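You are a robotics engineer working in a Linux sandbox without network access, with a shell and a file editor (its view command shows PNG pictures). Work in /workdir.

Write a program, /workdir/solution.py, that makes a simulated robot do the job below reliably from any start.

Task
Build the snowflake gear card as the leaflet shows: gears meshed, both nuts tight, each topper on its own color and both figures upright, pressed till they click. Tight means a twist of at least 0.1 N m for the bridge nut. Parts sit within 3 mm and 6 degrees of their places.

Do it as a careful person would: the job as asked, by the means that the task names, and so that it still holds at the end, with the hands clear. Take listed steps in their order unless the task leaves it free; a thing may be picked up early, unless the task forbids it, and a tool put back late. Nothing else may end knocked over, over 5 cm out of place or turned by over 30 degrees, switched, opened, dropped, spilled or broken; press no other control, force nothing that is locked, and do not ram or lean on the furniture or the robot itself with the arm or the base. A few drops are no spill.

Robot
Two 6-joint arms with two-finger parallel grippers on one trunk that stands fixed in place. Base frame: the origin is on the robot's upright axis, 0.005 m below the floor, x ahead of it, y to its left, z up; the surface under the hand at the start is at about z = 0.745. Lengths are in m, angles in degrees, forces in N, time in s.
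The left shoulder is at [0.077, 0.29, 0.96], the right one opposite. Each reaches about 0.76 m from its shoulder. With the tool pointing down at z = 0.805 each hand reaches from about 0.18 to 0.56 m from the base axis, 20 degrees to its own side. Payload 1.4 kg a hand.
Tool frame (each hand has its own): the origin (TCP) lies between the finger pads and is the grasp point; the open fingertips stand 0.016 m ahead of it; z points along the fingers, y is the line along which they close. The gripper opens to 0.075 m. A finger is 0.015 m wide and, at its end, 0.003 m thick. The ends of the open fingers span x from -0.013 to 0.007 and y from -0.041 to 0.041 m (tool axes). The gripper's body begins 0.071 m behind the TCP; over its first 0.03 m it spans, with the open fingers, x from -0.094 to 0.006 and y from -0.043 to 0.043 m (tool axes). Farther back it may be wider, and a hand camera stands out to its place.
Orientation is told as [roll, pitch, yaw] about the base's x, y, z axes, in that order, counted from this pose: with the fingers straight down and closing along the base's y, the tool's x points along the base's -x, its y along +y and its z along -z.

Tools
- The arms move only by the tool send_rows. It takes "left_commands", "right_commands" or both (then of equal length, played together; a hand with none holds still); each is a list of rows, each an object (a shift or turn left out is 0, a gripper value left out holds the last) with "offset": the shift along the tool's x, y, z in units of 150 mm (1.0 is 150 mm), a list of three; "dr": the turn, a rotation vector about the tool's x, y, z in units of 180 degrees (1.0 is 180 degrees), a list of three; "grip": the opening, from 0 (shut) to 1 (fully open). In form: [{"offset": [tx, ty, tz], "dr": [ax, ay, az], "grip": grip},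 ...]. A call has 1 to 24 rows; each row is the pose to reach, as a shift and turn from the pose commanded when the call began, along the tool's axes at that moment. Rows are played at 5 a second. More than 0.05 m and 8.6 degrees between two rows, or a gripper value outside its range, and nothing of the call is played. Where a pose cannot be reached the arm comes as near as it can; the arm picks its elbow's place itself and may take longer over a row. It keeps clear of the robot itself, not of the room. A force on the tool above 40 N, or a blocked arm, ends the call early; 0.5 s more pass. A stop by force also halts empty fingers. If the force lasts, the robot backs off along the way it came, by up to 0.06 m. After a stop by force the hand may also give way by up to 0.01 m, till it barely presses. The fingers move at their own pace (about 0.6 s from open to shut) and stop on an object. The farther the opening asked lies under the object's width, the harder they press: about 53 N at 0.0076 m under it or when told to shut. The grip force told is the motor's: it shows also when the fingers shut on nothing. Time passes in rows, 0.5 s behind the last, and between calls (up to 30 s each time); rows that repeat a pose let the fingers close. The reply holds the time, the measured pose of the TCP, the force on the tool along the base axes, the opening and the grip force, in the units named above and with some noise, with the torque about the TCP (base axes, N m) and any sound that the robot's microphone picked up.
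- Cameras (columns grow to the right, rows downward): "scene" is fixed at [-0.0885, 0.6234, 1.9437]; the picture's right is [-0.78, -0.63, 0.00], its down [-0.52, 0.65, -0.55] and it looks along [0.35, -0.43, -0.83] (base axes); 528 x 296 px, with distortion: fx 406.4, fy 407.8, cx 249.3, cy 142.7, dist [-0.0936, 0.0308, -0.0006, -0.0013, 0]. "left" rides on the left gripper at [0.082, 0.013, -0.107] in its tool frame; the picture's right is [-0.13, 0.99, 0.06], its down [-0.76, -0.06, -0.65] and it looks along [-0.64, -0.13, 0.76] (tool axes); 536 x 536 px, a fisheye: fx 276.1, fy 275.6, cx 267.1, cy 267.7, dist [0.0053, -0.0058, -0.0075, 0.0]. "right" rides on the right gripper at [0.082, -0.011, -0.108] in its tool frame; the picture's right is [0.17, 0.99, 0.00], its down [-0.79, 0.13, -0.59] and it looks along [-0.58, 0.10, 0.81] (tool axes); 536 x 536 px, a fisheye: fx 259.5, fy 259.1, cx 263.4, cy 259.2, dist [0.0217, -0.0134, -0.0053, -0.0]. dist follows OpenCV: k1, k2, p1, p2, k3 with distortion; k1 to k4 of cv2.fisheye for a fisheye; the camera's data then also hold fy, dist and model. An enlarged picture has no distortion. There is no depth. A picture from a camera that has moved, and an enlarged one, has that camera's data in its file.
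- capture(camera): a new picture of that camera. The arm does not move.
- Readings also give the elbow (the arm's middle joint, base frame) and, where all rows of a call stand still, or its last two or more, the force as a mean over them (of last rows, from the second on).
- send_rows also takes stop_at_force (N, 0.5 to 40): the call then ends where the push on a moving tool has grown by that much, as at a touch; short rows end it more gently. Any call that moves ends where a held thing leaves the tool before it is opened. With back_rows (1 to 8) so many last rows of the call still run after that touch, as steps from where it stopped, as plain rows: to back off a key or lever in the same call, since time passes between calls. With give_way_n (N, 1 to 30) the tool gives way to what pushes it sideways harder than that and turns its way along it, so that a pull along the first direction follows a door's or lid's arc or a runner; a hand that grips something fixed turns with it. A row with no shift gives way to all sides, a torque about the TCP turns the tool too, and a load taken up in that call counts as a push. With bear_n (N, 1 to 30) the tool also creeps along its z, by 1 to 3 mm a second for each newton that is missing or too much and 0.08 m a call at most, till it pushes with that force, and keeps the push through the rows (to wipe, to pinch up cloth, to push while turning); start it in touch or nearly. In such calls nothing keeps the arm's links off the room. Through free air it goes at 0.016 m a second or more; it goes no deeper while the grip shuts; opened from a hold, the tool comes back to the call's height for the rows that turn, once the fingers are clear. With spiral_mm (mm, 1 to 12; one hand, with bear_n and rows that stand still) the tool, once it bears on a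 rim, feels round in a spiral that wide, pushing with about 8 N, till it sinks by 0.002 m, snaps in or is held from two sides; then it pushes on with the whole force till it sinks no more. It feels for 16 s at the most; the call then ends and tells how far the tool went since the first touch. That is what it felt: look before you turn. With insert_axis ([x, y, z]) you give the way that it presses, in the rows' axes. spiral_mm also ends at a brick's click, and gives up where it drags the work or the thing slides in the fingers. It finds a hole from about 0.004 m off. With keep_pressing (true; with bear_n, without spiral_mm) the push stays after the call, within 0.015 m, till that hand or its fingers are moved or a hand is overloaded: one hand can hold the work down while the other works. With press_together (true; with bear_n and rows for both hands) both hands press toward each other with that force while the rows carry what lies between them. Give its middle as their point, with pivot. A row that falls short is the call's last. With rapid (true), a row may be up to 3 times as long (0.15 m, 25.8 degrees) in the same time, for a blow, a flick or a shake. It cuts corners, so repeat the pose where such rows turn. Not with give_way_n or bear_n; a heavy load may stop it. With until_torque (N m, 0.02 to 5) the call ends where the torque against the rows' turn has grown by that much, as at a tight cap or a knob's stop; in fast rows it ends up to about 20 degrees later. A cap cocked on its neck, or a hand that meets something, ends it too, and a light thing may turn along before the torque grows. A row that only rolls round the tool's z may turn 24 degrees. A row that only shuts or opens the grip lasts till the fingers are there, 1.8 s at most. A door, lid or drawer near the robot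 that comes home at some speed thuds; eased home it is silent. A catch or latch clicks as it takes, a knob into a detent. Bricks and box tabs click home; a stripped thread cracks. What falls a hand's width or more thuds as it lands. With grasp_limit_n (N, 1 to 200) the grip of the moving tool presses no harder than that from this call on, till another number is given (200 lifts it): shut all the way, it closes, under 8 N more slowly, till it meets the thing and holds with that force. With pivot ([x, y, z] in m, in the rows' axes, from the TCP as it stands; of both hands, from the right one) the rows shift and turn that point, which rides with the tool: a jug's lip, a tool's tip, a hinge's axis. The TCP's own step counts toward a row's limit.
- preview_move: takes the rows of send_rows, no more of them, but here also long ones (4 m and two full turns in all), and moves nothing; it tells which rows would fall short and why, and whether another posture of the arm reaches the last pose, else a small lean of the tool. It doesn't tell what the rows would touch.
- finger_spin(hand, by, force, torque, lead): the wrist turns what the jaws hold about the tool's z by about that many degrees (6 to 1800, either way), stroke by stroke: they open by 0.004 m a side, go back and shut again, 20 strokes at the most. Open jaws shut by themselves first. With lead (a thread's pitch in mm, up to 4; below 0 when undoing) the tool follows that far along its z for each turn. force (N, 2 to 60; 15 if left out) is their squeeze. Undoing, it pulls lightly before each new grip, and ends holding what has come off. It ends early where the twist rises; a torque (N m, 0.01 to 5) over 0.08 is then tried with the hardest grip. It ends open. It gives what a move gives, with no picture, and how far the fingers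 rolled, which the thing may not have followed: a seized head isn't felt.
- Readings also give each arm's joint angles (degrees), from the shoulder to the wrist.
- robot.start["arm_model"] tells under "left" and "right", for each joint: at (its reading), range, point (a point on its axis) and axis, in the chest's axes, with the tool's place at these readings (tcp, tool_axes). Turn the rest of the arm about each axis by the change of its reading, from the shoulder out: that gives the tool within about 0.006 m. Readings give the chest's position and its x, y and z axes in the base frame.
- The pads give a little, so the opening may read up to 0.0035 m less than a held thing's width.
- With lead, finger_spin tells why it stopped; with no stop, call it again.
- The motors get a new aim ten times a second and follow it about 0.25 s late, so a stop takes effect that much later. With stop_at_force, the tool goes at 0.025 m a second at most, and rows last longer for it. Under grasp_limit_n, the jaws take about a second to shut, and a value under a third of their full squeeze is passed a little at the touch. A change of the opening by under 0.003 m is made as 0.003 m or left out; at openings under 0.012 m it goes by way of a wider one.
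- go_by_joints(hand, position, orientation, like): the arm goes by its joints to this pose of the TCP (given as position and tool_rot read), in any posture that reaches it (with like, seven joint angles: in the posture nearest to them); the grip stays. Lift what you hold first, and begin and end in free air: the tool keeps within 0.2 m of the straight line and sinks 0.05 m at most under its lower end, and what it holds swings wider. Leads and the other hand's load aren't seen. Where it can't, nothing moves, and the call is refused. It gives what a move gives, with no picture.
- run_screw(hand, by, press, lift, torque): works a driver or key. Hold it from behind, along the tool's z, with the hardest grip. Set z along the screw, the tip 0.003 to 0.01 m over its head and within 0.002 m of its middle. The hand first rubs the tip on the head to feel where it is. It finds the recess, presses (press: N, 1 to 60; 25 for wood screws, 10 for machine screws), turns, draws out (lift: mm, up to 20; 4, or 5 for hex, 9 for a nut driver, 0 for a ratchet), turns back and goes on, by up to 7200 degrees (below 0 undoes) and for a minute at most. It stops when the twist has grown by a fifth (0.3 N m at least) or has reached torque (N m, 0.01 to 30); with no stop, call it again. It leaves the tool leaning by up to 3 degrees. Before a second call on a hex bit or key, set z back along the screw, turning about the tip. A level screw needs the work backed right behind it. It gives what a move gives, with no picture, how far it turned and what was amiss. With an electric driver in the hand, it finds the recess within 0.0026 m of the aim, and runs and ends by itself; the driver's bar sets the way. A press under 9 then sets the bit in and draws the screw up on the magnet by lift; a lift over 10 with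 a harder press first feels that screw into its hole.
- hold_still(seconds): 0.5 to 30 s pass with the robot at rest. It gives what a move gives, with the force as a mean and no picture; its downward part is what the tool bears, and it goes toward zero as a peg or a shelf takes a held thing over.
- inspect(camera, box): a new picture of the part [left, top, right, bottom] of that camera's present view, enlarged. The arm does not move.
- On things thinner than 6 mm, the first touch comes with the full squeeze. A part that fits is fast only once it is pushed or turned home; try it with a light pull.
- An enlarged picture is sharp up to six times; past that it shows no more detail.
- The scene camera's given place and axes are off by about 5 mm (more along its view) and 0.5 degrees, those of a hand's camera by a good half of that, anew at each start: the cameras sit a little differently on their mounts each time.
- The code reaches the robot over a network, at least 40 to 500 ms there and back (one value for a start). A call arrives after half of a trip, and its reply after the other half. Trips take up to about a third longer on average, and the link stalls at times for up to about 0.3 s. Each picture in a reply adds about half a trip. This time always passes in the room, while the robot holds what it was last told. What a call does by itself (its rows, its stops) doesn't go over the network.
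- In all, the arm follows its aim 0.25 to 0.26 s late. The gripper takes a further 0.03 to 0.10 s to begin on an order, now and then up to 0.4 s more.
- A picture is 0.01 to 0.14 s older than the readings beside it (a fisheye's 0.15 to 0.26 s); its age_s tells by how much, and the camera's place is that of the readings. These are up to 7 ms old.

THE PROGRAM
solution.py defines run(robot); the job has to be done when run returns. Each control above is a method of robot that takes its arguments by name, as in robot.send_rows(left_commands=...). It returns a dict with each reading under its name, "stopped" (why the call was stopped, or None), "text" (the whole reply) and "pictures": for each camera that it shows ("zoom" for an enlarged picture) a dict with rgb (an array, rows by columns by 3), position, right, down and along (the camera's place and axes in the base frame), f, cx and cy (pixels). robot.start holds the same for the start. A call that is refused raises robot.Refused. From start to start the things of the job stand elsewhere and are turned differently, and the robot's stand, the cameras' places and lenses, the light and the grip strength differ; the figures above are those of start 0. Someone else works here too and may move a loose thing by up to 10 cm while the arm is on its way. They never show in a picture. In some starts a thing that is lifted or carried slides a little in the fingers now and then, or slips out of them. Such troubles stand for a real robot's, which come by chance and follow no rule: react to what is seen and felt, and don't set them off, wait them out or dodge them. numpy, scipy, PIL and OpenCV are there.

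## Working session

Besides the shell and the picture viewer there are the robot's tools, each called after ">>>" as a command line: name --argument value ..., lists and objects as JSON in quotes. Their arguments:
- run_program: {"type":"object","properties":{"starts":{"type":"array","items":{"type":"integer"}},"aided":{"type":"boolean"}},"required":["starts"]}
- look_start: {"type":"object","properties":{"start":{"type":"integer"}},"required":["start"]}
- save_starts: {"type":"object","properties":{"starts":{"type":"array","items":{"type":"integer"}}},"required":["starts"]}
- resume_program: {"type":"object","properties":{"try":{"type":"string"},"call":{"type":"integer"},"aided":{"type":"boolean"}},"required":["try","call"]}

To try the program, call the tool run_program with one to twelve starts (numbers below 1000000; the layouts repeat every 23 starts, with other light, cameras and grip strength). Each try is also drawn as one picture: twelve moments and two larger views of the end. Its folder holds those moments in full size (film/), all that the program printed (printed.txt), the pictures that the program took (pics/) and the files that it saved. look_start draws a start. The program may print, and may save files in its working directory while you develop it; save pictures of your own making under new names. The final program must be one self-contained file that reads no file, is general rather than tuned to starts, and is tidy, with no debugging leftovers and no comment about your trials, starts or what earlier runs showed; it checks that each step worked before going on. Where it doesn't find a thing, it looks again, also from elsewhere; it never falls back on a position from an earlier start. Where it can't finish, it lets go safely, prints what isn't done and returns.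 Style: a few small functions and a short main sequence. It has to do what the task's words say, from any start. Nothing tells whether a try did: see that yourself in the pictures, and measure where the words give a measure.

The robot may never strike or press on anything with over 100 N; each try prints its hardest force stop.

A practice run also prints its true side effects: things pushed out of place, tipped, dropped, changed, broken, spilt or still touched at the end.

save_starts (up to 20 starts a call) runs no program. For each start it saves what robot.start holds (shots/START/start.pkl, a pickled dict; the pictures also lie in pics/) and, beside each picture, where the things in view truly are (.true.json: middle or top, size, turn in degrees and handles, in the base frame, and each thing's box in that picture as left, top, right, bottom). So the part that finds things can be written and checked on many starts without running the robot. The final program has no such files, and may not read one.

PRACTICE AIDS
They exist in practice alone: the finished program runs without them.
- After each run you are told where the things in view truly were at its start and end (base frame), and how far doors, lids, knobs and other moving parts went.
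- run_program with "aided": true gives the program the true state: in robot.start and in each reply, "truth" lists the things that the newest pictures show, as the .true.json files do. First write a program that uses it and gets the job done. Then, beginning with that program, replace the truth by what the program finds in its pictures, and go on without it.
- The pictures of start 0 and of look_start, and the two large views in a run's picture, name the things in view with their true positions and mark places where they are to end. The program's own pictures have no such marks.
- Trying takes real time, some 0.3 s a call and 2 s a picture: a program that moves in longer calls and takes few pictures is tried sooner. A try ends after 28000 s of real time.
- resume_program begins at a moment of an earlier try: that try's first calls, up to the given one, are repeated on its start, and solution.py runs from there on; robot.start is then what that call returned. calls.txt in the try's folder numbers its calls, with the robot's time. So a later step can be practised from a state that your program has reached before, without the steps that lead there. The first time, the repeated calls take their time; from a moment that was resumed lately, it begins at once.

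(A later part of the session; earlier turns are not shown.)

```bash
cd /workdir && cat src/c_kit.py src/d_calib.py
```

```text
# ---------------------------------------------------------------- the kit, in its own units

COLOURS = ["red", "green", "yellow", "blue", "pink", "teal"]
TINTS = [.95 + .08j, -.45 - .38j, .2 - .8j, -.25 + .36j, .32 + .08j, -.6 - .03j]
TEETH = [11, 17, 12, 18, 13, 15]
PINS = [(-68.24, 26.42), (-42.59, 14), (-15.84, 26.42), (12.03, 14), (40.95, 26.42), (66.64, 14)]
STUDS = [(-98.5, 20.2), (98.5, 20.2)]
PEGS = [(-66, -31.05), (66, -31.05)]
NUT_SEAT, TOPPER_SEAT = 12.4, 15.4
HEADINGS = np.arange(0, 360, 15) * DEG
MUG_OUTLINE = [(9.7, 11.3), (8, 12.5), (5.1, 13.6), (.4, 14.5), (-2.5, 14.6), (-8, 14.2), (-10.6, 13.6), (-13.2, 12.4),
               (-15.4, 10.8), (-16, 9.7), (-16.4, 8.2), (-16.2, 2.8), (-14.4, -6), (-14, -10.7), (-13.5, -11.7),
               (-12, -13), (-9.7, -13.8), (-4.6, -14.6), (1.4, -14.4), (4.2, -14), (6.6, -13), (8.4, -11.5),
               (9.4, -9.8), (12, -8.4), (14.5, -6.2), (15.8, -3.9), (16.2, -2), (16.2, .4), (15.4, 2.6), (14.3, 4),
               (12, 5.4), (11.4, 6.2), (11, 9.4)]
MAN_OUTLINE = [(6.9, 16.9), (6.1, 16.8), (3.4, 15.5), (.4, 15.5), (-1.7, 16.8), (-3.1, 16.6), (-4, 14.4), (-6.2, 12.3),
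               (-7.2, 10.3), (-7.6, 8.1), (-7.2, 4.4), (-8.1, 3.3), (-10.3, 2.5), (-11.5, 1), (-11.7, -1.1), (-11, -2.7),
               (-9.8, -3.7), (-7.5, -4.3), (-6.6, -6), (-8.5, -10.9), (-8, -14.3), (-6.7, -16.3), (-4.5, -17),
               (-2.1, -16.4), (-.6, -15.1), (.9, -15.1), (2.3, -16.4), (4.7, -17), (6.7, -16.2), (8.2, -14.3),
               (8.6, -10.9), (6.6, -6.1), (7.6, -4.3), (9.5, -3.9), (11, -2.7), (11.7, -.9), (11.5, .9), (10.2, 2.6),
               (7.8, 3.5), (7, 4.6), (7.6, 7.5), (7.4, 9.2), (7.8, 10.5), (7.8, 16.1)]


class Kind(Shape):
    """A kind of part, described upright.

    mark: the middle of the edges that it is known by; period: the turn after which it looks the same;
    bars: the least match and share of edges that a find needs; solids: its body, as in `gap`;
    holds: where the fingertips take it (x, y, z, heading, width, what speaks against it);
    slide: the heights over its seat at which it meets its pin, and down to which it slides freely.
    """

    def __init__(self, name, edges, posts=(), *, mark=(0, 0, 0), period=2 * np.pi, bars=(), solids, holds=(), slide=(), count=1):
        super().__init__(edges, posts)
        self.name, self.mark, self.period, self.bars = name, np.array(mark), period, np.array(bars)
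        self.solids, self.holds, self.slide, self.count = solids, np.array(holds), np.array(slide), count
        self.radius, self.height = norm(self.edges[:, :2], axis=1).max(), self.edges[:, 2].max()
        around = self.edges - np.r_[mark, np.zeros(6)]
        self.pattern = around[(abs(around[:, 2]) < .5) & (norm(around[:, :2], axis=1) < 30)]


def all_round(z, width):
    return [(0, 0, z, heading, width, 0) for heading in HEADINGS]


def snow_line(u):
    return -10.5 + 3.15 * np.cos(u * 3 * np.pi / 220)


def card_kind():
    rim, u = rectangle(110, 52.57, 0, DARKER, 1.5), np.linspace(108, -108, 140)
    rim[rim[:, 1] > -10.5, 6:] = (.7, 0, -.7)
    posts = [(*at, radius, 0, top) for spots, radius, top in ((PINS, 1.93, 9.6), (STUDS, 2.3, 22.2), (PEGS, 2.65, 4)) for at in spots]
    return Kind("card", [rim, polyline(np.c_[u, snow_line(u)], 0, (-.7, -.7, 0), 2, False)],
                solids=[(0, 0, 0, -9, -2, 110, 52.57)] + posts)


def gear_kind(colour, teeth):
    flank = teeth + np.array([-2.45 + 1.53j, .15 + 1.29j, 2 + .56j])
    rim = np.outer(np.exp(2j * np.pi * np.arange(teeth) / teeth), np.r_[flank.conj(), flank[::-1]]).ravel()
    return Kind(colour + " gear", [polyline(rim, 4.75, step=.9), circle(2.72, 15.2, step=.4), circle(2.03, 19.1, step=.4)],
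                [(0, 0, 4.65, 4.75, 14.2), (0, 0, 2.72, 15.2, 18.4)], mark=(0, 0, 4.75), period=2 * np.pi / teeth,
                bars=(.22, .62), solids=[(0, 0, teeth + 2, 0, 4.75), (0, 0, 4.65, 0, 19.1)], holds=all_round(5.8, 9.3),
                slide=(9.6, 0))


def topper_kind():
    forks = [4.66 + np.array([1.3, 2.7]) * np.exp(.82j * side) for side in (1, -1)]
    strokes = [np.multiply(stroke, np.exp(1j * n * np.pi / 3))[::way]
               for stroke in [(1, 3.6), (6, 8.2)] + forks for n in range(6) for way in (1, -1)]
    flake = [polyline(ends - .41j * np.sign(np.diff(ends)), 8.9, DARKER, .9, False) for ends in strokes]
    return Kind("topper", flake + [circle(10.3, 8.73, step=.7), circle(10.45, 4.05, step=.7)], [(0, 0, 10.45, 4.05, 8.72)],
                mark=(0, 0, 8.9), period=np.pi / 3, bars=(.28, .53), solids=[(0, 0, 10.45, 0, 8.9)], holds=all_round(2.2, 20.9),
                slide=(3.7, .9), count=6)


def strip_kind():
    star = -84.05 + np.tile((6.18j, 2.68j), 5) * np.exp(1j * np.arange(10) * np.pi / 5)
    holes = [circle(5.5, 3.1, ANY, (u, v - 20.2)) for u, v in PINS] + [circle(2.88, 3.1, ANY, (u, 0), .6) for u, _ in STUDS]
    return Kind("strip", [rectangle(108.6, 16.26, 3.1, DARKER, 2), polyline(star, 3.1, LIGHTER, .4)] + holes,
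                mark=(-84, 0, 3.1), bars=(.42, .8), solids=[(0, 0, 0, 0, 3.1, 108.6, 16.26)],
                holds=[(u, 0, -3, heading, 32.5, (u / 20) ** 2) for u in range(-60, 61, 10) for heading in (0, np.pi)], slide=(12.9, 0))


def figure_kind(name, outline, solids, firm_headings):
    edges, holds = polyline(outline, 8.1, DARKER, .6), []
    for heading in HEADINGS:
        along, across, _ = apply(frame(turn=-Z * heading), edges[:, :3]).T
        low, high = across[abs(along) < 6].min(), across[abs(along) < 6].max()
        middle = apply(frame(turn=Z * heading), (0, (low + high) / 2, 2.6))
        holds.append((*middle, heading, high - low, 0 if round(heading / DEG) % 180 in firm_headings else 12))
    return Kind(name, [edges], mark=(0, 0, 8.1), bars=(.5, .72), solids=solids, holds=holds, slide=(4, .9))


GEARS = [gear_kind(*gear) for gear in zip(COLOURS, TEETH)]
CARD, TOPPER, STRIP = card_kind(), topper_kind(), strip_kind()
SPACER = Kind("spacer", [circle(6.2, 9.3, step=.4), circle(2.65, 9.3, LIGHTER, step=.25), circle(6.2, 0, step=.8)],
              [(0, 0, 6.2, 0, 9.29)], mark=(0, 0, 9.3), period=0, bars=(.45, .76), solids=[(0, 0, 6.2, 0, 9.3)],
              holds=all_round(2.2, 12.4), slide=(22.2, 0), count=2)
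NUT = Kind("nut", [circle(8.74, 9.3, step=.4), circle(2.53, 9.3, LIGHTER, step=.2), circle(9.19, 2.5, step=.8)],
           [(0, 0, 9.19, 2.5, 8.8)], mark=(0, 0, 9.3), period=0, bars=(.5, .62), solids=[(0, 0, 9.3, 0, 9.3)],
           holds=all_round(2.6, 18.6), slide=(9.8, 5.7), count=2)
MAN = figure_kind("gingerbread man", MAN_OUTLINE, [(0, 0, 3, 0, 8.1, 5.6, 14), (0, -.5, 3.5, 0, 8.1, 8.2, 0)], [90])
MUG = figure_kind("mug", MUG_OUTLINE, [(-2.6, 0, 6, 0, 8.1, 7.8, 8.6), (9.4, -1, 7, 0, 8.1)], [0, 90])
SNAPPING = [TOPPER, MAN, MUG]
KINDS = [STRIP, *GEARS, MAN, MUG, TOPPER, NUT, SPACER]


# ---------------------------------------------------------------- finding things

def card_guess(shot, unit):
    """Where the card's blue sky over white snow best matches the picture (camera's frame)."""
    xs, ys, height = np.arange(250, 800, 3), np.arange(-350, 350, 3), 755
    flat, seen = shot.flattened(inv(shot.pose) @ frame(Z * height), xs, ys)
    red, green, blue = np.moveaxis(np.log(flat + 4), 2, 0)
    sky = np.clip((blue - red - .05) / .1, 0, 1) * seen
    snow = np.clip((green - 4.5) / .4, 0, 1) * (red - green < .12) * (1 - sky) * seen
    x, y = np.meshgrid(*[np.arange(-60, 61) * 3 / unit] * 2)
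    matches = []
    for angle in np.arange(-120, -59, 3) * DEG:
        u, v = x * np.cos(angle) + y * np.sin(angle), y * np.cos(angle) - x * np.sin(angle)
        inside, near = (abs(u) < 110) & (abs(v) < 52.57), (abs(u) < 125) & (abs(v) < 65)
        score = sum(cv2.filter2D(image, -1, np.float32(2 * (inside & area) - near), borderType=cv2.BORDER_CONSTANT)
                    for image, area in ((sky, v > snow_line(u)), (snow, v < snow_line(u))))
        _, best, _, (column, row) = cv2.minMaxLoc(score)
        matches.append((best, xs[column], ys[row], angle))
    _, x, y, angle = max(matches)
    return inv(shot.pose) @ frame((x, y, height), Z * angle)


def settle(shot, kind, pose, unit):
    """Fits a part that lies about there, level or leaning on something. Returns its pose and the share of edges met."""
    leans = [(0, 0, 0)] + [(size * np.cos(way), size * np.sin(way), 0) for size in (.25, .55) for way in np.arange(8) * np.pi / 4]
    camera, fits, spread = shot.pose, [], (9, 9, 2 + norm(kind.mark[:2]) / 4, .05, .05, .3)
    pixels = round(shot.focal[0] * unit / norm(camera[:3, 3] - pose[:3, 3]))
    for lean in leans:
        guess = inv(camera) @ pose @ frame(kind.mark * unit, lean) @ frame(-kind.mark * unit)
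        seen, share = fit(shot, kind, guess, unit, (4 + 2 * pixels, 3 + pixels, 3 + pixels // 2, 3, 2, 2), spread)
        fits.append((camera @ seen, share * (tilt(inv(guess) @ seen) < .4)))
        if not .3 < fits[0][1] < .9:
            break
    return max(fits, key=lambda found: found[1] - tilt(found[0]) / 4)


class Part:
    """A part as last seen. merit tells how sure the find is; tint is its colour as red + i blue, over green."""

    def __init__(self, kind, pose):
        self.kind, self.pose, self.merit, self.tint = kind, pose, 0, 0

    def off_colour(self, colour):
        ratio = np.log((self.tint + 1e-6) / TINTS[COLOURS.index(colour)])
        return np.hypot(ratio.real / 2, ratio.imag)

    @property
    def colour(self):
        return min(COLOURS, key=self.off_colour) if self.kind is TOPPER else None

    def gap(self, points, unit):
        local, crank = apply(inv(self.pose), points) / unit, [(0, 0, 8.5, 0, 17.4)] * (self.colour == "red")
        return np.min([gap(local, solid) for solid in self.kind.solids + crank], 0) * unit


def tint_of(shot, kind, pose, unit):
    radius = kind.solids[0][2] - (1.2 if kind is TOPPER else 5.5) if kind in GEARS + [TOPPER] else 4
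    spots = np.vstack([kind.mark, circle(radius, kind.mark[2])[:, :3]])
    colours = np.log(shot.colours(shot.project(apply(inv(shot.pose) @ pose, spots * unit))[None])[0] + 10)
    red, green, blue = np.median(colours, 0) - (colours[0] if kind is TOPPER else 0)
    return red - green + 1j * (blue - green)


def in_view(shot, kind, pose, unit):
    return shot.shows(apply(inv(shot.pose) @ pose, (kind.pattern[:, :3] + kind.mark) * unit)).mean()


def leads(shot, kinds, plane, radius, unit):
    """Places on a plane that look like one of the kinds, best first: (match over the kind's bar, kind, pose)."""
    half, found = 4 * round(radius / unit / 4), []
    field = edge_field(shot, plane, unit, half)
    for kind in kinds:
        score, angle = matches(field, kind.pattern, kind.period)
        for row, column in np.argwhere((score == ndimage.maximum_filter(score, 9)) & (score > .7 * kind.bars[0])):
            pose = plane @ frame(unit * np.array([column - half, row - half, 0]), Z * angle[row, column])
            found.append((score[row, column] / kind.bars[0], kind, pose @ frame(-kind.mark * unit)))
    return sorted(found, key=lambda lead: -lead[0])


def same_place(a, b, unit):
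    return norm(apply(a.pose, a.kind.mark * unit)[:2] - apply(b.pose, b.kind.mark * unit)[:2]) < 10 * unit


def recognise(shot, hints, unit, patience=2):
    """The parts that bear out these leads; gives a kind up after so many false ones."""
    parts, failed = [], []
    for match, kind, pose in hints:
        part = Part(kind, pose)
        taken = any(same_place(part, other, unit) for other in parts)
        if taken or failed.count(kind) == patience or in_view(shot, kind, pose, unit) < .8:
            continue
        part.pose, share = settle(shot, kind, pose, unit)
        part.merit, part.tint = share - kind.bars[1], tint_of(shot, kind, part.pose, unit)
        if part.merit > max(0, 1 - match) / 4 and (kind not in GEARS or part.off_colour(kind.name.split()[0]) < .8):
            parts.append(part)
        else:
            failed.append(kind)
    return parts


MAP = np.arange(-160, 160) * 2.5


def edge_map(shots, plane):
    fields = np.array([edge_field(shot, plane, MAP[1] - MAP[0], len(MAP) // 2) for shot in shots])
    return fields.sum(0) / np.maximum(1, (fields != 0).sum(0))


def find_board(field):
    """The board under the card and its two rests, as solids in the map's frame."""
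    def side(profile, about):
        return MAP[np.argmax(ndimage.gaussian_filter1d(profile, 1) * np.exp(-((MAP - about) / 30) ** 4))]

    left, right = (side(-field.real[abs(MAP + 40) < 170].mean(0), about) for about in (-355, 355))
    front, back = (side(field.real.mean(1), about) for about in (-206, 127))
    middle, half = np.array([left + right, front + back]) / 2, np.array([right - left, back - front]) / 2
    return [(*middle, 0, -20, 0, *half)] + [(*(middle + half * (x, -.69)), 1, -20, 9, 4.3, 35) for x in (-.3, .3)]


def find_leaflet(field):
    """The line on which the leaflet stands: its pose in the map's frame, and half its length."""
    found, rows, middle = [], abs(MAP - 175) < 35, len(MAP) // 2
    for angle in np.arange(-18, 18, .5):
        line = ndimage.rotate((field * np.exp(-2j * angle * DEG)).real, angle, reshape=False, order=1)[rows] - .35
        left, right = np.cumsum(line[:, middle::-1], 1)[:, :126], np.cumsum(line[:, middle:], 1)[:, :126]
        found += zip(left.max(1) + right.max(1) - MAP[rows] / 2, MAP[middle - left.argmax(1)],
                     MAP[middle + right.argmax(1)], MAP[rows], itertools.repeat(angle * DEG))
    _, left, right, away, angle = max(found)
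    return frame(turn=Z * angle) @ frame(((left + right) / 2, away, 0)), (right - left) / 2


# ---------------------------------------------------------------- calibration

FINGER_OUTLINE = [[(6.5, 21.2, -46.7), (6.5, 9.5, -18.7)], [(6.5, 6.6, -8.7), (6.5, 3, 11.3)],
                  [(6.5, 2.2, 13.9), (6.5, 1, 13.9)], [(4.5, .1, 14.3), (-.5, .1, 14.3)],
                  [(-4.5, -.7, 11.3), (-29.5, -.65, -22.7)]]
USUAL_ERRORS = np.array([[0, -1, -.5, 0, 0, 0], [0, .9, 1.1, 1.2, 1.8, 0], [-.17, 0, 0, 0, -.07, -.05]]) * DEG
ERROR_SPREAD = np.array([[1, .7, .7, 3, 2, 2], [.1, .4, .5, .6, .6, .1], [.03, .03, .03, .05, .03, .03]]) * DEG


def find_fingers(arm, shots):
    """Corrects the camera's place on the hand by the open fingers, which stand still in all pictures."""
    blend = Shot(arm.robot.start["pictures"][arm.name], arm)
    blend.rgb = np.mean([shot.rgb for shot in shots], 0).astype(np.uint8)
    fingers = Shape([polyline((np.add(line, Y * arm.width / 2) * (1, side, 1))[::side], change=LIGHTER,
                              step=norm(np.subtract(*line)) / 14, closed=False)
                     for line in FINGER_OUTLINE for side in (1, -1)])
    fits = [fit(blend, fingers, frame(shift) @ inv(arm.told_mount), 1, (14, 10, 6, 4, 2, 2), (6, 6, 6, 1e-4, 1e-4, 1e-4), True)
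            for shift in itertools.product((-4, 4), (-4, 0, 4), [0])]
    arm.mount = inv(max(fits, key=lambda found: found[1])[0])


def set_errors(arm, mount, x):
    """Gives the arm the errors x, each counted in its usual spread."""
    arm.errors, arm.drift = USUAL_ERRORS + ERROR_SPREAD * x[:18].reshape(3, 6), np.zeros(3)
    arm.drift = (arm.chain(MID_POSTURE, False) - arm.true_pose(MID_POSTURE))[:3, 3] + 5 * x[18:21]
    arm.mount, arm.fade = frame(turn=x[21:24] * .3 * DEG) @ mount, 48 * np.exp(x[24] / 4)


def solve_errors(arms, views, unit):
    """Fits the arms' errors, the card's pose and its size to views (shot, card's pose in the camera's frame)."""
    mounts, first = [arm.mount for arm in arms], views[0][0].pose @ views[0][1]

    def card(x):
        return frame(first[:3, 3] + 5 * x[:3], Z * (yaw(first) + x[3] * DEG))

    @functools.lru_cache(4)
    def arm_misses(n, x):
        set_errors(arms[n], mounts[n], (x := np.array(x))[5:])
        gaps = inv(card(x)) @ [shot.pose @ frame(seen[:3, 3] * x[4] / 100) @ seen for shot, seen in views if shot.arm is arms[n]]
        return np.c_[gaps[:, :3, 3] / .6, Rotation.from_matrix(gaps[:, :3, :3]).as_rotvec() / (.15 * DEG)]

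    def misses(x):
        return np.vstack([arm_misses(n, (*x[:5], *own)) for n, own in enumerate(x[5:].reshape(2, -1))])

    x = np.zeros(55)
    for loss, scale in (("soft_l1", 20), ("cauchy", 3)):
        x = optimize.least_squares(lambda x: np.r_[misses(x).ravel(), x[5:]], x, loss=loss, f_scale=scale,
                                   max_nfev=15, ftol=.003, x_scale=10).x
    arm_misses.cache_clear()
    return card(x), unit * (1 + x[4] / 100), norm(misses(x)[:, :3], axis=1) * .6
```

```bash
cd /workdir && cat src/e_bench.py src/f_plan.py
```

```text
# ---------------------------------------------------------------- the work place

def hand_points(arm, opening):
    """Points on the fingers, the gripper's body and the camera, in the tool's frame."""
    points = []
    for z in (15, 11, 6, 0, -8, -18, -30, -45, -60):
        back, thick = np.interp(z, (-60, 15), (-60, -3)), np.interp(z, (-70, -47, -19, 11), (25, 21, 9.5, 3))
        points += [(x, side * (opening / 2 + y), z) for x in np.linspace(back, 7, 4) for y in (0, thick) for side in (1, -1)]
    for z, half in ((-71, 43), (-130, 48)):
        points += itertools.product((6, -44, -94), (-half, 0, half), [z])
    points += itertools.product((-10, -80), (-35, 35), (-180, -240))
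    ball = np.array([way for way in itertools.product((-1, 0, 1), repeat=3) if any(way)])
    return np.vstack([points, apply(arm.mount, -12 * Z) + 25 * ball / norm(ball, axis=1, keepdims=True)])


def gap(points, solid):
    """How far points lie outside an upright cylinder (x, y, radius, foot, top), stretched by a half length and width."""
    x, y, radius, foot, top, *stretch = solid
    flat = abs(points[..., :2] - (x, y)) - (stretch or 0)
    side = norm(np.maximum(flat, 0), axis=-1) + np.minimum(flat.max(-1), 0) - radius
    return np.maximum(side, np.maximum(foot - points[..., 2], points[..., 2] - top))


def body_gap(arm, poses):
    """How far a hand stays from the robot's mounting plate and shoulders."""
    balls = apply_each(poses, np.array([(-11, 18, -53), (-11, -18, -53), (-73, 38, -72), (-73, -38, -72), apply(arm.mount, -20 * Z)]))
    solids = [(0, 0, 0, 800, PLATE_TOP, PLATE_FRONT - 16, 520), (60, 300, 62, 800, 1000), (60, -300, 62, 800, 1000)]
    return np.min([gap(balls, solid) - (62, 62, 42, 42, 38) for solid in solids], (0, -1))


def parking_pose(arm):
    return hand_pose((300, 420 * arm.side, 960), 25 * DEG * arm.side, 0)


def overview_pose(arm, step=0):
    return hand_pose((400 + 10 * step, (60 - 10 * step) * arm.side, 930), -25 * DEG * arm.side, 20 * DEG)


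class Bench:
    """The arms, the card and the parts, as far as they are known."""

    def __init__(self, robot):
        self.robot, self.arms, self.working = robot, [Arm(robot, "left"), Arm(robot, "right")], None
        self.card, self.unit = None, 1.3
        self.board, self.leaflet, self.mishaps = None, None, 0
        self.loose, self.built, self.load = [], {}, None      # built: each fitted part's pose on the card
        self.arms[0].partner, self.arms[1].partner = self.arms[::-1]

    def from_leaflet(self, points):
        """How far points lie beside the leaflet, and how far in front of it."""
        foot, half = self.leaflet or (self.card @ frame(Y * 150), 285)
        local = apply(inv(foot @ frame(Y * -8, X * -15 * DEG)), points)
        return abs(local[..., 0]) - half, -local[..., 1]

    def elbow_room(self, arm, poses, opening=75):
        """How far the hand keeps off the leaflet and the robot's body at each pose."""
        leaflet = np.maximum(*self.from_leaflet(apply_each(poses, hand_points(arm, opening)))).min(-1)
        return np.minimum(leaflet + 5, body_gap(arm, poses))

    def clearance(self, points, but=None):
        """How far each set of points stays from all things but one. It may brush the board."""
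        plane, solids = self.board
        low = points[..., 2] < plane[2, 3] + 65
        near, gaps = points[low], np.full(low.shape, 20.)
        found = [gap(apply(inv(plane), near) + 3.5 * Z, solid) for solid in solids] + [near[:, 2] - plane[2, 3] + 9.5]
        for part in [Part(CARD, self.card), *self.loose, *self.built]:
            if part is not but:
                close = abs(near[:, :2] - part.pose[:2, 3]).max(1) < (170 if part.kind in (CARD, STRIP) else 45)
                found[0][close] = np.minimum(found[0][close], part.gap(near[close], self.unit))
        gaps[low] = np.min(found, 0)
        return gaps.min(-1)

    def park(self, arm):
        self.swing(arm, parking_pose(arm))

    def swing(self, arm, pose, load=np.zeros((0, 3)), **options):
        """Moves the hand, and the points of its load, over all things and round the leaflet and the robot's body."""
        body = np.vstack([hand_points(arm, max(arm.width, options.get("opening", 0))), load])

        def dodge(step):
            step = raised(step, max(0, self.card[2, 3] + self.headroom() - apply(step, body)[:, 2].min()))
            beside, in_front = self.from_leaflet(apply(step, body))
            back = np.max((10 - in_front)[beside < 25], initial=0)
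            forth = max(0, 15 - body_gap(arm, step), *(PLATE_FRONT + 10 - apply(step, load)[:, 0]))
            return frame(X * forth - self.card[:3, 1] * back) @ step

        arm.swing(pose, dodge if self.card is not None else np.array, **options)

    def headroom(self):
        return 12 + self.unit * (33 if any(part.kind is TOPPER for part in self.built) else 23)

    def travel(self, arm, pose, **options):
        if self.working not in (None, arm):
            self.park(self.working)
        self.working = arm
        self.swing(arm, pose, **options)

    def nearest_arm(self, point):
        return min(self.arms, key=lambda arm: norm(arm.shoulder - point))

    def overlook(self, arm, point, distance, turn=0, lean=0, ahead=8 * DEG):
        """Points the camera at a point, from as near the given lean and turn (from the arm's direction) as it can."""
        toward = np.arctan2(*(point - arm.shoulder)[1::-1])
        sight = frame(-arm.mount[:3, 3] * (1, 0, 1) - distance * np.array([-np.sin(ahead), 0, np.cos(ahead)]))
        changes = sorted(itertools.product(range(-90, 91, 10), range(-50, 60, 5)), key=lambda c: np.hypot(c[0] / 2, c[1]))
        poses = np.array([hand_pose(point, toward + turn + a * DEG, lean + b * DEG) for a, b in changes]) @ sight
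        poses = poses[(arm.margin(poses) > 3 * DEG) & (self.elbow_room(arm, poses) > 10)
                      & (apply_each(poses, hand_points(arm, 75))[..., 2].min(-1) > self.card[2, 3] + 50)]
        if not len(poses):
            raise Trouble("no place to look from")
        self.travel(arm, poses[past_plate(point - 20 * X, (poses @ arm.mount)[:, :3, 3]).argmax()], opening=75)

    def card_in_view(self, shot):
        """The card's edges that no part hides in a picture."""
        if self.load:
            self.load.part.pose = self.load.arm.pose @ self.load.held
        points = apply(self.card, CARD.edges[:, None, :3] * self.unit)
        rays = points + (shot.pose[:3, 3] - points) * np.linspace(0, .8, 50)[:, None] ** 2
        hidden = np.zeros(len(points), bool)
        for part in [*self.loose, *self.built]:
            close = norm(rays - part.pose[:3, 3], axis=2).min(1) < (part.kind.radius + part.kind.height) * self.unit
            hidden[close] |= part.gap(rays[close], self.unit).min(1) < 2
        return Shape([CARD.edges[~hidden]])

    def see_card(self, arm):
        """Takes the card's pose anew from where the arm stands. Tells whether it was seen."""
        shot, fits = arm.look(), []
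        edges = self.card_in_view(shot)
        for reaches, known in (((6,), True), ((24, 16, 12, 8), True), ((24, 16, 12, 8), False)):
            guess = inv(shot.pose) @ self.card if known else card_guess(shot, self.unit)
            fits.append(fit(shot, edges, guess, self.unit, reaches + (4, 2, 2), (9, 9, 3, .02, .02, .1)))
            if fits[-1][1] > .9:
                break
        seen, share = max(fits, key=lambda found: found[1])
        LOG("  card %.2f %d" % (share, len(fits)), (inv(self.card) @ shot.pose @ seen)[:3, 3], "tilt %.1f" % (tilt(shot.pose @ seen) / DEG))
        if share > .65:
            self.card = shot.pose @ seen
            for part, place in self.built.items():
                part.pose = self.card @ place
        return share > .65

    def find_card(self, arm):
        if not self.see_card(arm):
            raise Trouble("the card is not to be seen")

    def add(self, part, place):
        self.loose.remove(part)
        self.built[part], part.pose = place, self.card @ place

    def wanted(self):
        return [kind for kind in KINDS if sum(part.kind is kind for part in self.built) < kind.count]

    def spot(self, shot, point, radius):
        """The loose parts that a picture shows around a point."""
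        hints = [(match, kind, pose) for match, kind, pose in leads(shot, self.wanted(), frame(point), radius, self.unit)
                 if max(self.from_leaflet(pose[:3, 3])) > 0
                 and not any(part.kind is kind and same_place(part, Part(kind, pose), self.unit) for part in self.built)]
        return recognise(shot, hints, self.unit)

    def learn(self, parts):
        """Notes parts; of several in one place the first counts."""
        known = []
        for part in parts + self.loose:
            if not any(same_place(part, other, self.unit) for other in known):
                known.append(part)
        self.loose = known


def survey(bench, turn=0):
    """Looks the table over, piece by piece."""
    views = []
    for arm in bench.arms:
        for n, u in enumerate((70, 210, 350)):
            for v in (-190, -55, 80, 210)[::(-1) ** n]:
                point = apply(bench.card, (-u * arm.side, v, 2))
                with contextlib.suppress(Trouble):
                    bench.overlook(arm, point, 300, turn)
                    views.append((arm.zoom(point, 105), point))
    if bench.board is None:
        plane = raised(bench.card, -4.65 * bench.unit)
        field = edge_map([shot for shot, _ in views], plane)
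        foot, half = find_leaflet(field)
        bench.board, bench.leaflet = (plane, find_board(field)), (plane @ foot, half)
    bench.learn(sorted((part for view in views for part in bench.spot(*view, 135)), key=lambda part: -part.merit))
    LOG("SURVEY", [(p.kind.name, p.colour) for p in bench.loose if p.merit < .1], {k.name: n for k in bench.wanted() if (n := sum(p.kind is k for p in [*bench.loose, *bench.built]) - k.count)}, [p.colour for p in bench.loose if p.colour])


def calibrate(bench):
    """Finds the card, and from many views of it its size and how each arm truly moves."""
    for arm in bench.arms:
        arm.resync(arm.solve(parking_pose(arm)))
    views = []
    for arm in bench.arms:
        shots = []
        for n, (u, distance, turn, lean, ahead) in enumerate(CARD_VIEWS):
            if bench.card is None:
                bench.travel(arm, overview_pose(arm, n))
            else:
                point = apply(bench.card, X * u * arm.side)
                bench.overlook(arm, point, distance, turn * DEG * arm.side, lean * DEG, ahead * DEG)
            shots.append(shot := arm.look())
            guesses = [card_guess(shot, bench.unit)] + ([] if bench.card is None else [inv(shot.pose) @ bench.card])
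            seen, share = max((fit(shot, CARD, guess, bench.unit, (24, 16, 12, 8, 4, 2, 2))
                               for guess in guesses), key=lambda found: found[1])
            if share > .6 and tilt(shot.pose @ seen) < 12 * DEG:
                views.append((shot, seen))
                bench.card = frame((shot.pose @ seen)[:3, 3], Z * yaw(shot.pose @ seen))
        find_fingers(arm, shots)
    if len(views) < len(CARD_VIEWS):
        raise Trouble("the card is not to be seen")
    bench.card, bench.unit, misses = solve_errors(bench.arms, views, bench.unit)
    LOG("CALIBRATED", bench.unit, bench.card[:3, 3], len(views), np.sort(misses)[[len(misses) // 2, -3, -1]])
    if np.percentile(misses, 80) > 4:
        raise Trouble("the views of the card disagree")


CARD_VIEWS = [(0, 300, 0, 20, 10), (0, 280, 0, 0, 5), (-60, 260, 50, 0, 10), (-60, 240, -50, 0, 10), (-90, 220, 0, 0, 20),
              (-60, 200, 30, 25, 22), (-20, 200, 0, 30, 20), (20, 210, -20, 35, 18), (-40, 210, -50, 30, 15),
              (-60, 240, -80, 15, 10), (-80, 240, 80, 10, 10), (30, 240, 20, 20, 15)]



# ---------------------------------------------------------------- choosing grips

LEANS = np.arange(-45, 46, 5) * DEG
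LEAN_COSTS = ((LEANS / DEG - 10) / 15) ** 2
EVASIONS = [(0, 0), (2.5, 0), (2.5, 8), (2.5, -8)]  # mm higher, degrees of roll
PLAY = 3.5       # mm between each open finger and the part
PAD_GIVE = 1.7   # mm by which the opening reads less than a held part's width
STOP_COST = 4    # the cost of putting a part down and taking it anew
TIGHT_SPOT = 70  # the cost of a pose in which the hand may graze something


@functools.lru_cache(None)
def grips(kind, unit):
    """Poses of the hand in a part's frame, by hold and by lean and evasion; and what speaks against each."""
    poses, costs = [], []
    fussy = 2.5 if kind is STRIP else 1
    for (x, y, z, heading, _, cost), (lean, lean_cost), (rise, roll) in itertools.product(kind.holds, zip(LEANS, LEAN_COSTS), EVASIONS):
        contact = min(2 + lean / DEG / 8, 7)
        corner = max((edge - contact) * np.sin(lean) for edge in (-3, 7))
        poses.append(hand_pose((x * unit, y * unit, z * unit + corner + rise), heading, lean, roll * DEG) @ frame((-contact, 0, -15)))
        costs.append(cost + fussy * (lean_cost + .6 * rise + 2.5 * abs(roll)))
    return np.reshape(poses, (len(kind.holds), -1, 4, 4)), np.reshape(costs, (len(kind.holds), -1))


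def awkwardness(bench, arm, poses, part=None):
    """What speaks against each pose of a hand that is around a part, or shut; infinite where it is impossible."""
    opening = part.kind.holds[:, 4].max() * bench.unit + 2 * PLAY if part else 0
    margin = np.minimum(arm.margin(poses), arm.margin(raised(poses, 40)))
    cost, usable = np.full(margin.shape, np.inf), margin > DEG
    poses = poses[usable]
    q, air = arm.solve_roughly(poses) / DEG, bench.elbow_room(arm, poses, opening)
    room = bench.clearance(apply_each(poses, hand_points(arm, opening)), part)
    in_sight = past_plate(poses[:, :3, 3] - 12 * X, raised(poses @ arm.mount, 30)[:, :3, 3])
    posture = (6 * DEG / margin[usable]) ** 2 + ((q[:, [0, 4, 5]] / (80, 45, 150)) ** 2).sum(1) + (np.minimum(q[:, 2] + 25, 0) / 12) ** 2
    crowding = 20 / air + 6 * np.clip(1 - room / 5.5, 0, 2) ** 2 + TIGHT_SPOT * (room < -1)
    cost[usable] = np.where((air > .5) & (room > -3) & in_sight, posture + crowding, np.inf)
    return cost


def grip_costs(bench, part, pose):
    """The awkwardness of each arm's grips on a part at a pose."""
    return np.array([awkwardness(bench, arm, pose @ grips(part.kind, bench.unit)[0], part) for arm in bench.arms])


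def carry_costs(bench, part, taking, setting):
    """What speaks against carrying a part by each grip. A round part may be set down turned any way."""
    if part.kind in GEARS:
        setting = np.max([np.roll(setting, n, 1) for n in (-1, 0, 1)], 0)
    if part.kind.period < np.pi:
        setting = setting.min(1, keepdims=True)
    return grips(part.kind, bench.unit)[1] + taking + setting


def best_grip(bench, part, goal):
    """The best way to carry a part to a goal: cost, arm, the hand's pose in the part's frame, the part's width there."""
    costs = carry_costs(bench, part, grip_costs(bench, part, part.pose), grip_costs(bench, part, goal))
    change = 4 * bench.mishaps * np.random.default_rng(bench.mishaps).random((*costs.shape[:2], 1))
    side, hold, lean = np.unravel_index((costs + change).argmin(), costs.shape)
    return costs.min(), bench.arms[side], grips(part.kind, bench.unit)[0][hold, lean], part.kind.holds[hold, 4] * bench.unit


def free_places(bench, part):
    """Poses at which there is room for a part, its middle well on the board."""
    plane, (board, *_) = bench.board
    grid = np.array(list(itertools.product(range(-160, 161, 8), range(-40, 41, 8), [1])))
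    places = plane @ [frame((u, v, 0), Z * turn) for u in range(-330, 331, 30) for v in range(-190, 111, 30)
                      if gap(np.array([u, v, 0]), (*board[:3], -99, 99, *board[5:])) < -35
                      for turn in (HEADINGS[u // 30 % 2::2] if part.kind.period > np.pi else [0])]
    footprints = apply_each(places, grid[Part(part.kind, frame()).gap(grid, bench.unit) < 10])
    free = (bench.clearance(footprints, part) > 3) & (bench.from_leaflet(footprints)[1].min(1) > 10)
    return np.random.default_rng(len(bench.loose)).permutation(places[free & (footprints[..., 0].min(1) > PLATE_FRONT + 10)])


def best_stop(bench, part, goal=None):
    """The best place to put a part down, out of the way or as the first of one or two stops before a goal: cost, pose."""
    def leg(taking, setting):
        return carry_costs(bench, part, taking, setting).min()

    here = grip_costs(bench, part, part.pose)
    ideal = np.zeros_like(here)
    there = ideal if goal is None else grip_costs(bench, part, goal)
    if goal is not None and leg(here, there) <= leg(here, ideal) + leg(ideal, there) + 2 * STOP_COST:
        return np.inf, None
    places = free_places(bench, part)[:150 if part.kind is STRIP else 60]
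    stops = [grip_costs(bench, part, place) for place in places]
    costs = np.array([leg(here, stop) + STOP_COST for stop in stops])
    last = np.array([leg(stop, there) for stop in stops])
    costs += [min(direct, *(leg(stop, stops[n]) + STOP_COST + last[n] for n in last.argsort()[:20]))
              for stop, direct in zip(stops, last)]
    return min([(np.inf, None), *zip(costs, places)], key=lambda stop: stop[0])


def neighbours(bench, part, rises):
    """The other loose parts, nearest first, by their gap to this one when it is raised: (gap, part)."""
    points = apply(part.pose, part.kind.edges[:, :3] * bench.unit)[:, None] + np.outer(rises, Z)
    return sorted(((other.gap(points, bench.unit).min(), other) for other in bench.loose if other is not part), key=lambda found: found[0])


def widest_stroke(bench, arm, nut):
    """A grip on a nut from which it can be turned clockwise a long way, and how far that is."""
    poses, ways = grips(NUT, bench.unit)[0][:, ::len(EVASIONS)], []
    costs = awkwardness(bench, arm, nut.pose @ poses, nut) + LEAN_COSTS
    for steps in range(3, 13):
        worst = np.max([np.roll(costs, n, 0) for n in range(steps + 1)], 0)
        ways.append((worst.min() + 60 / steps, poses.reshape(-1, 4, 4)[worst.argmin()], steps * HEADINGS[1]))
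    cost, grip, span = min(ways, key=lambda way: way[0])
    LOG("STROKE PLAN %.1f" % cost, "lean %.0f span %.0f" % (np.arcsin(-grip[2, 0]) / DEG, span / DEG))
    if cost == np.inf:
        raise Trouble("the nut is out of reach")
    return grip, span


def holding_pose(bench, arm, swept):
    """Where on the card shut fingertips can hold it down, away from the points that the other hand sweeps."""
    poses = np.array([hand_pose(np.array([-arm.side * u, -38, 0]) * bench.unit, heading, lean) @ frame((-6, 0, -15))
                      for u in (45, 90) for heading in HEADINGS for lean in LEANS])
    room = KDTree(swept).query(apply_each(bench.card @ poses, hand_points(arm, 0)))[0].min(-1)
    costs = awkwardness(bench, arm, bench.card @ poses) + np.resize(LEAN_COSTS, len(poses)) + (60 / room) ** 4 + abs(poses[:, 0, 3]) / 30
    LOG("HOLD PLAN %.1f" % costs.min(), poses[costs.argmin()][:3, 3], "room %.0f" % room[costs.argmin()])
    if costs.min() == np.inf:
        raise Trouble("the card cannot be held")
    return poses[costs.argmin()]
```

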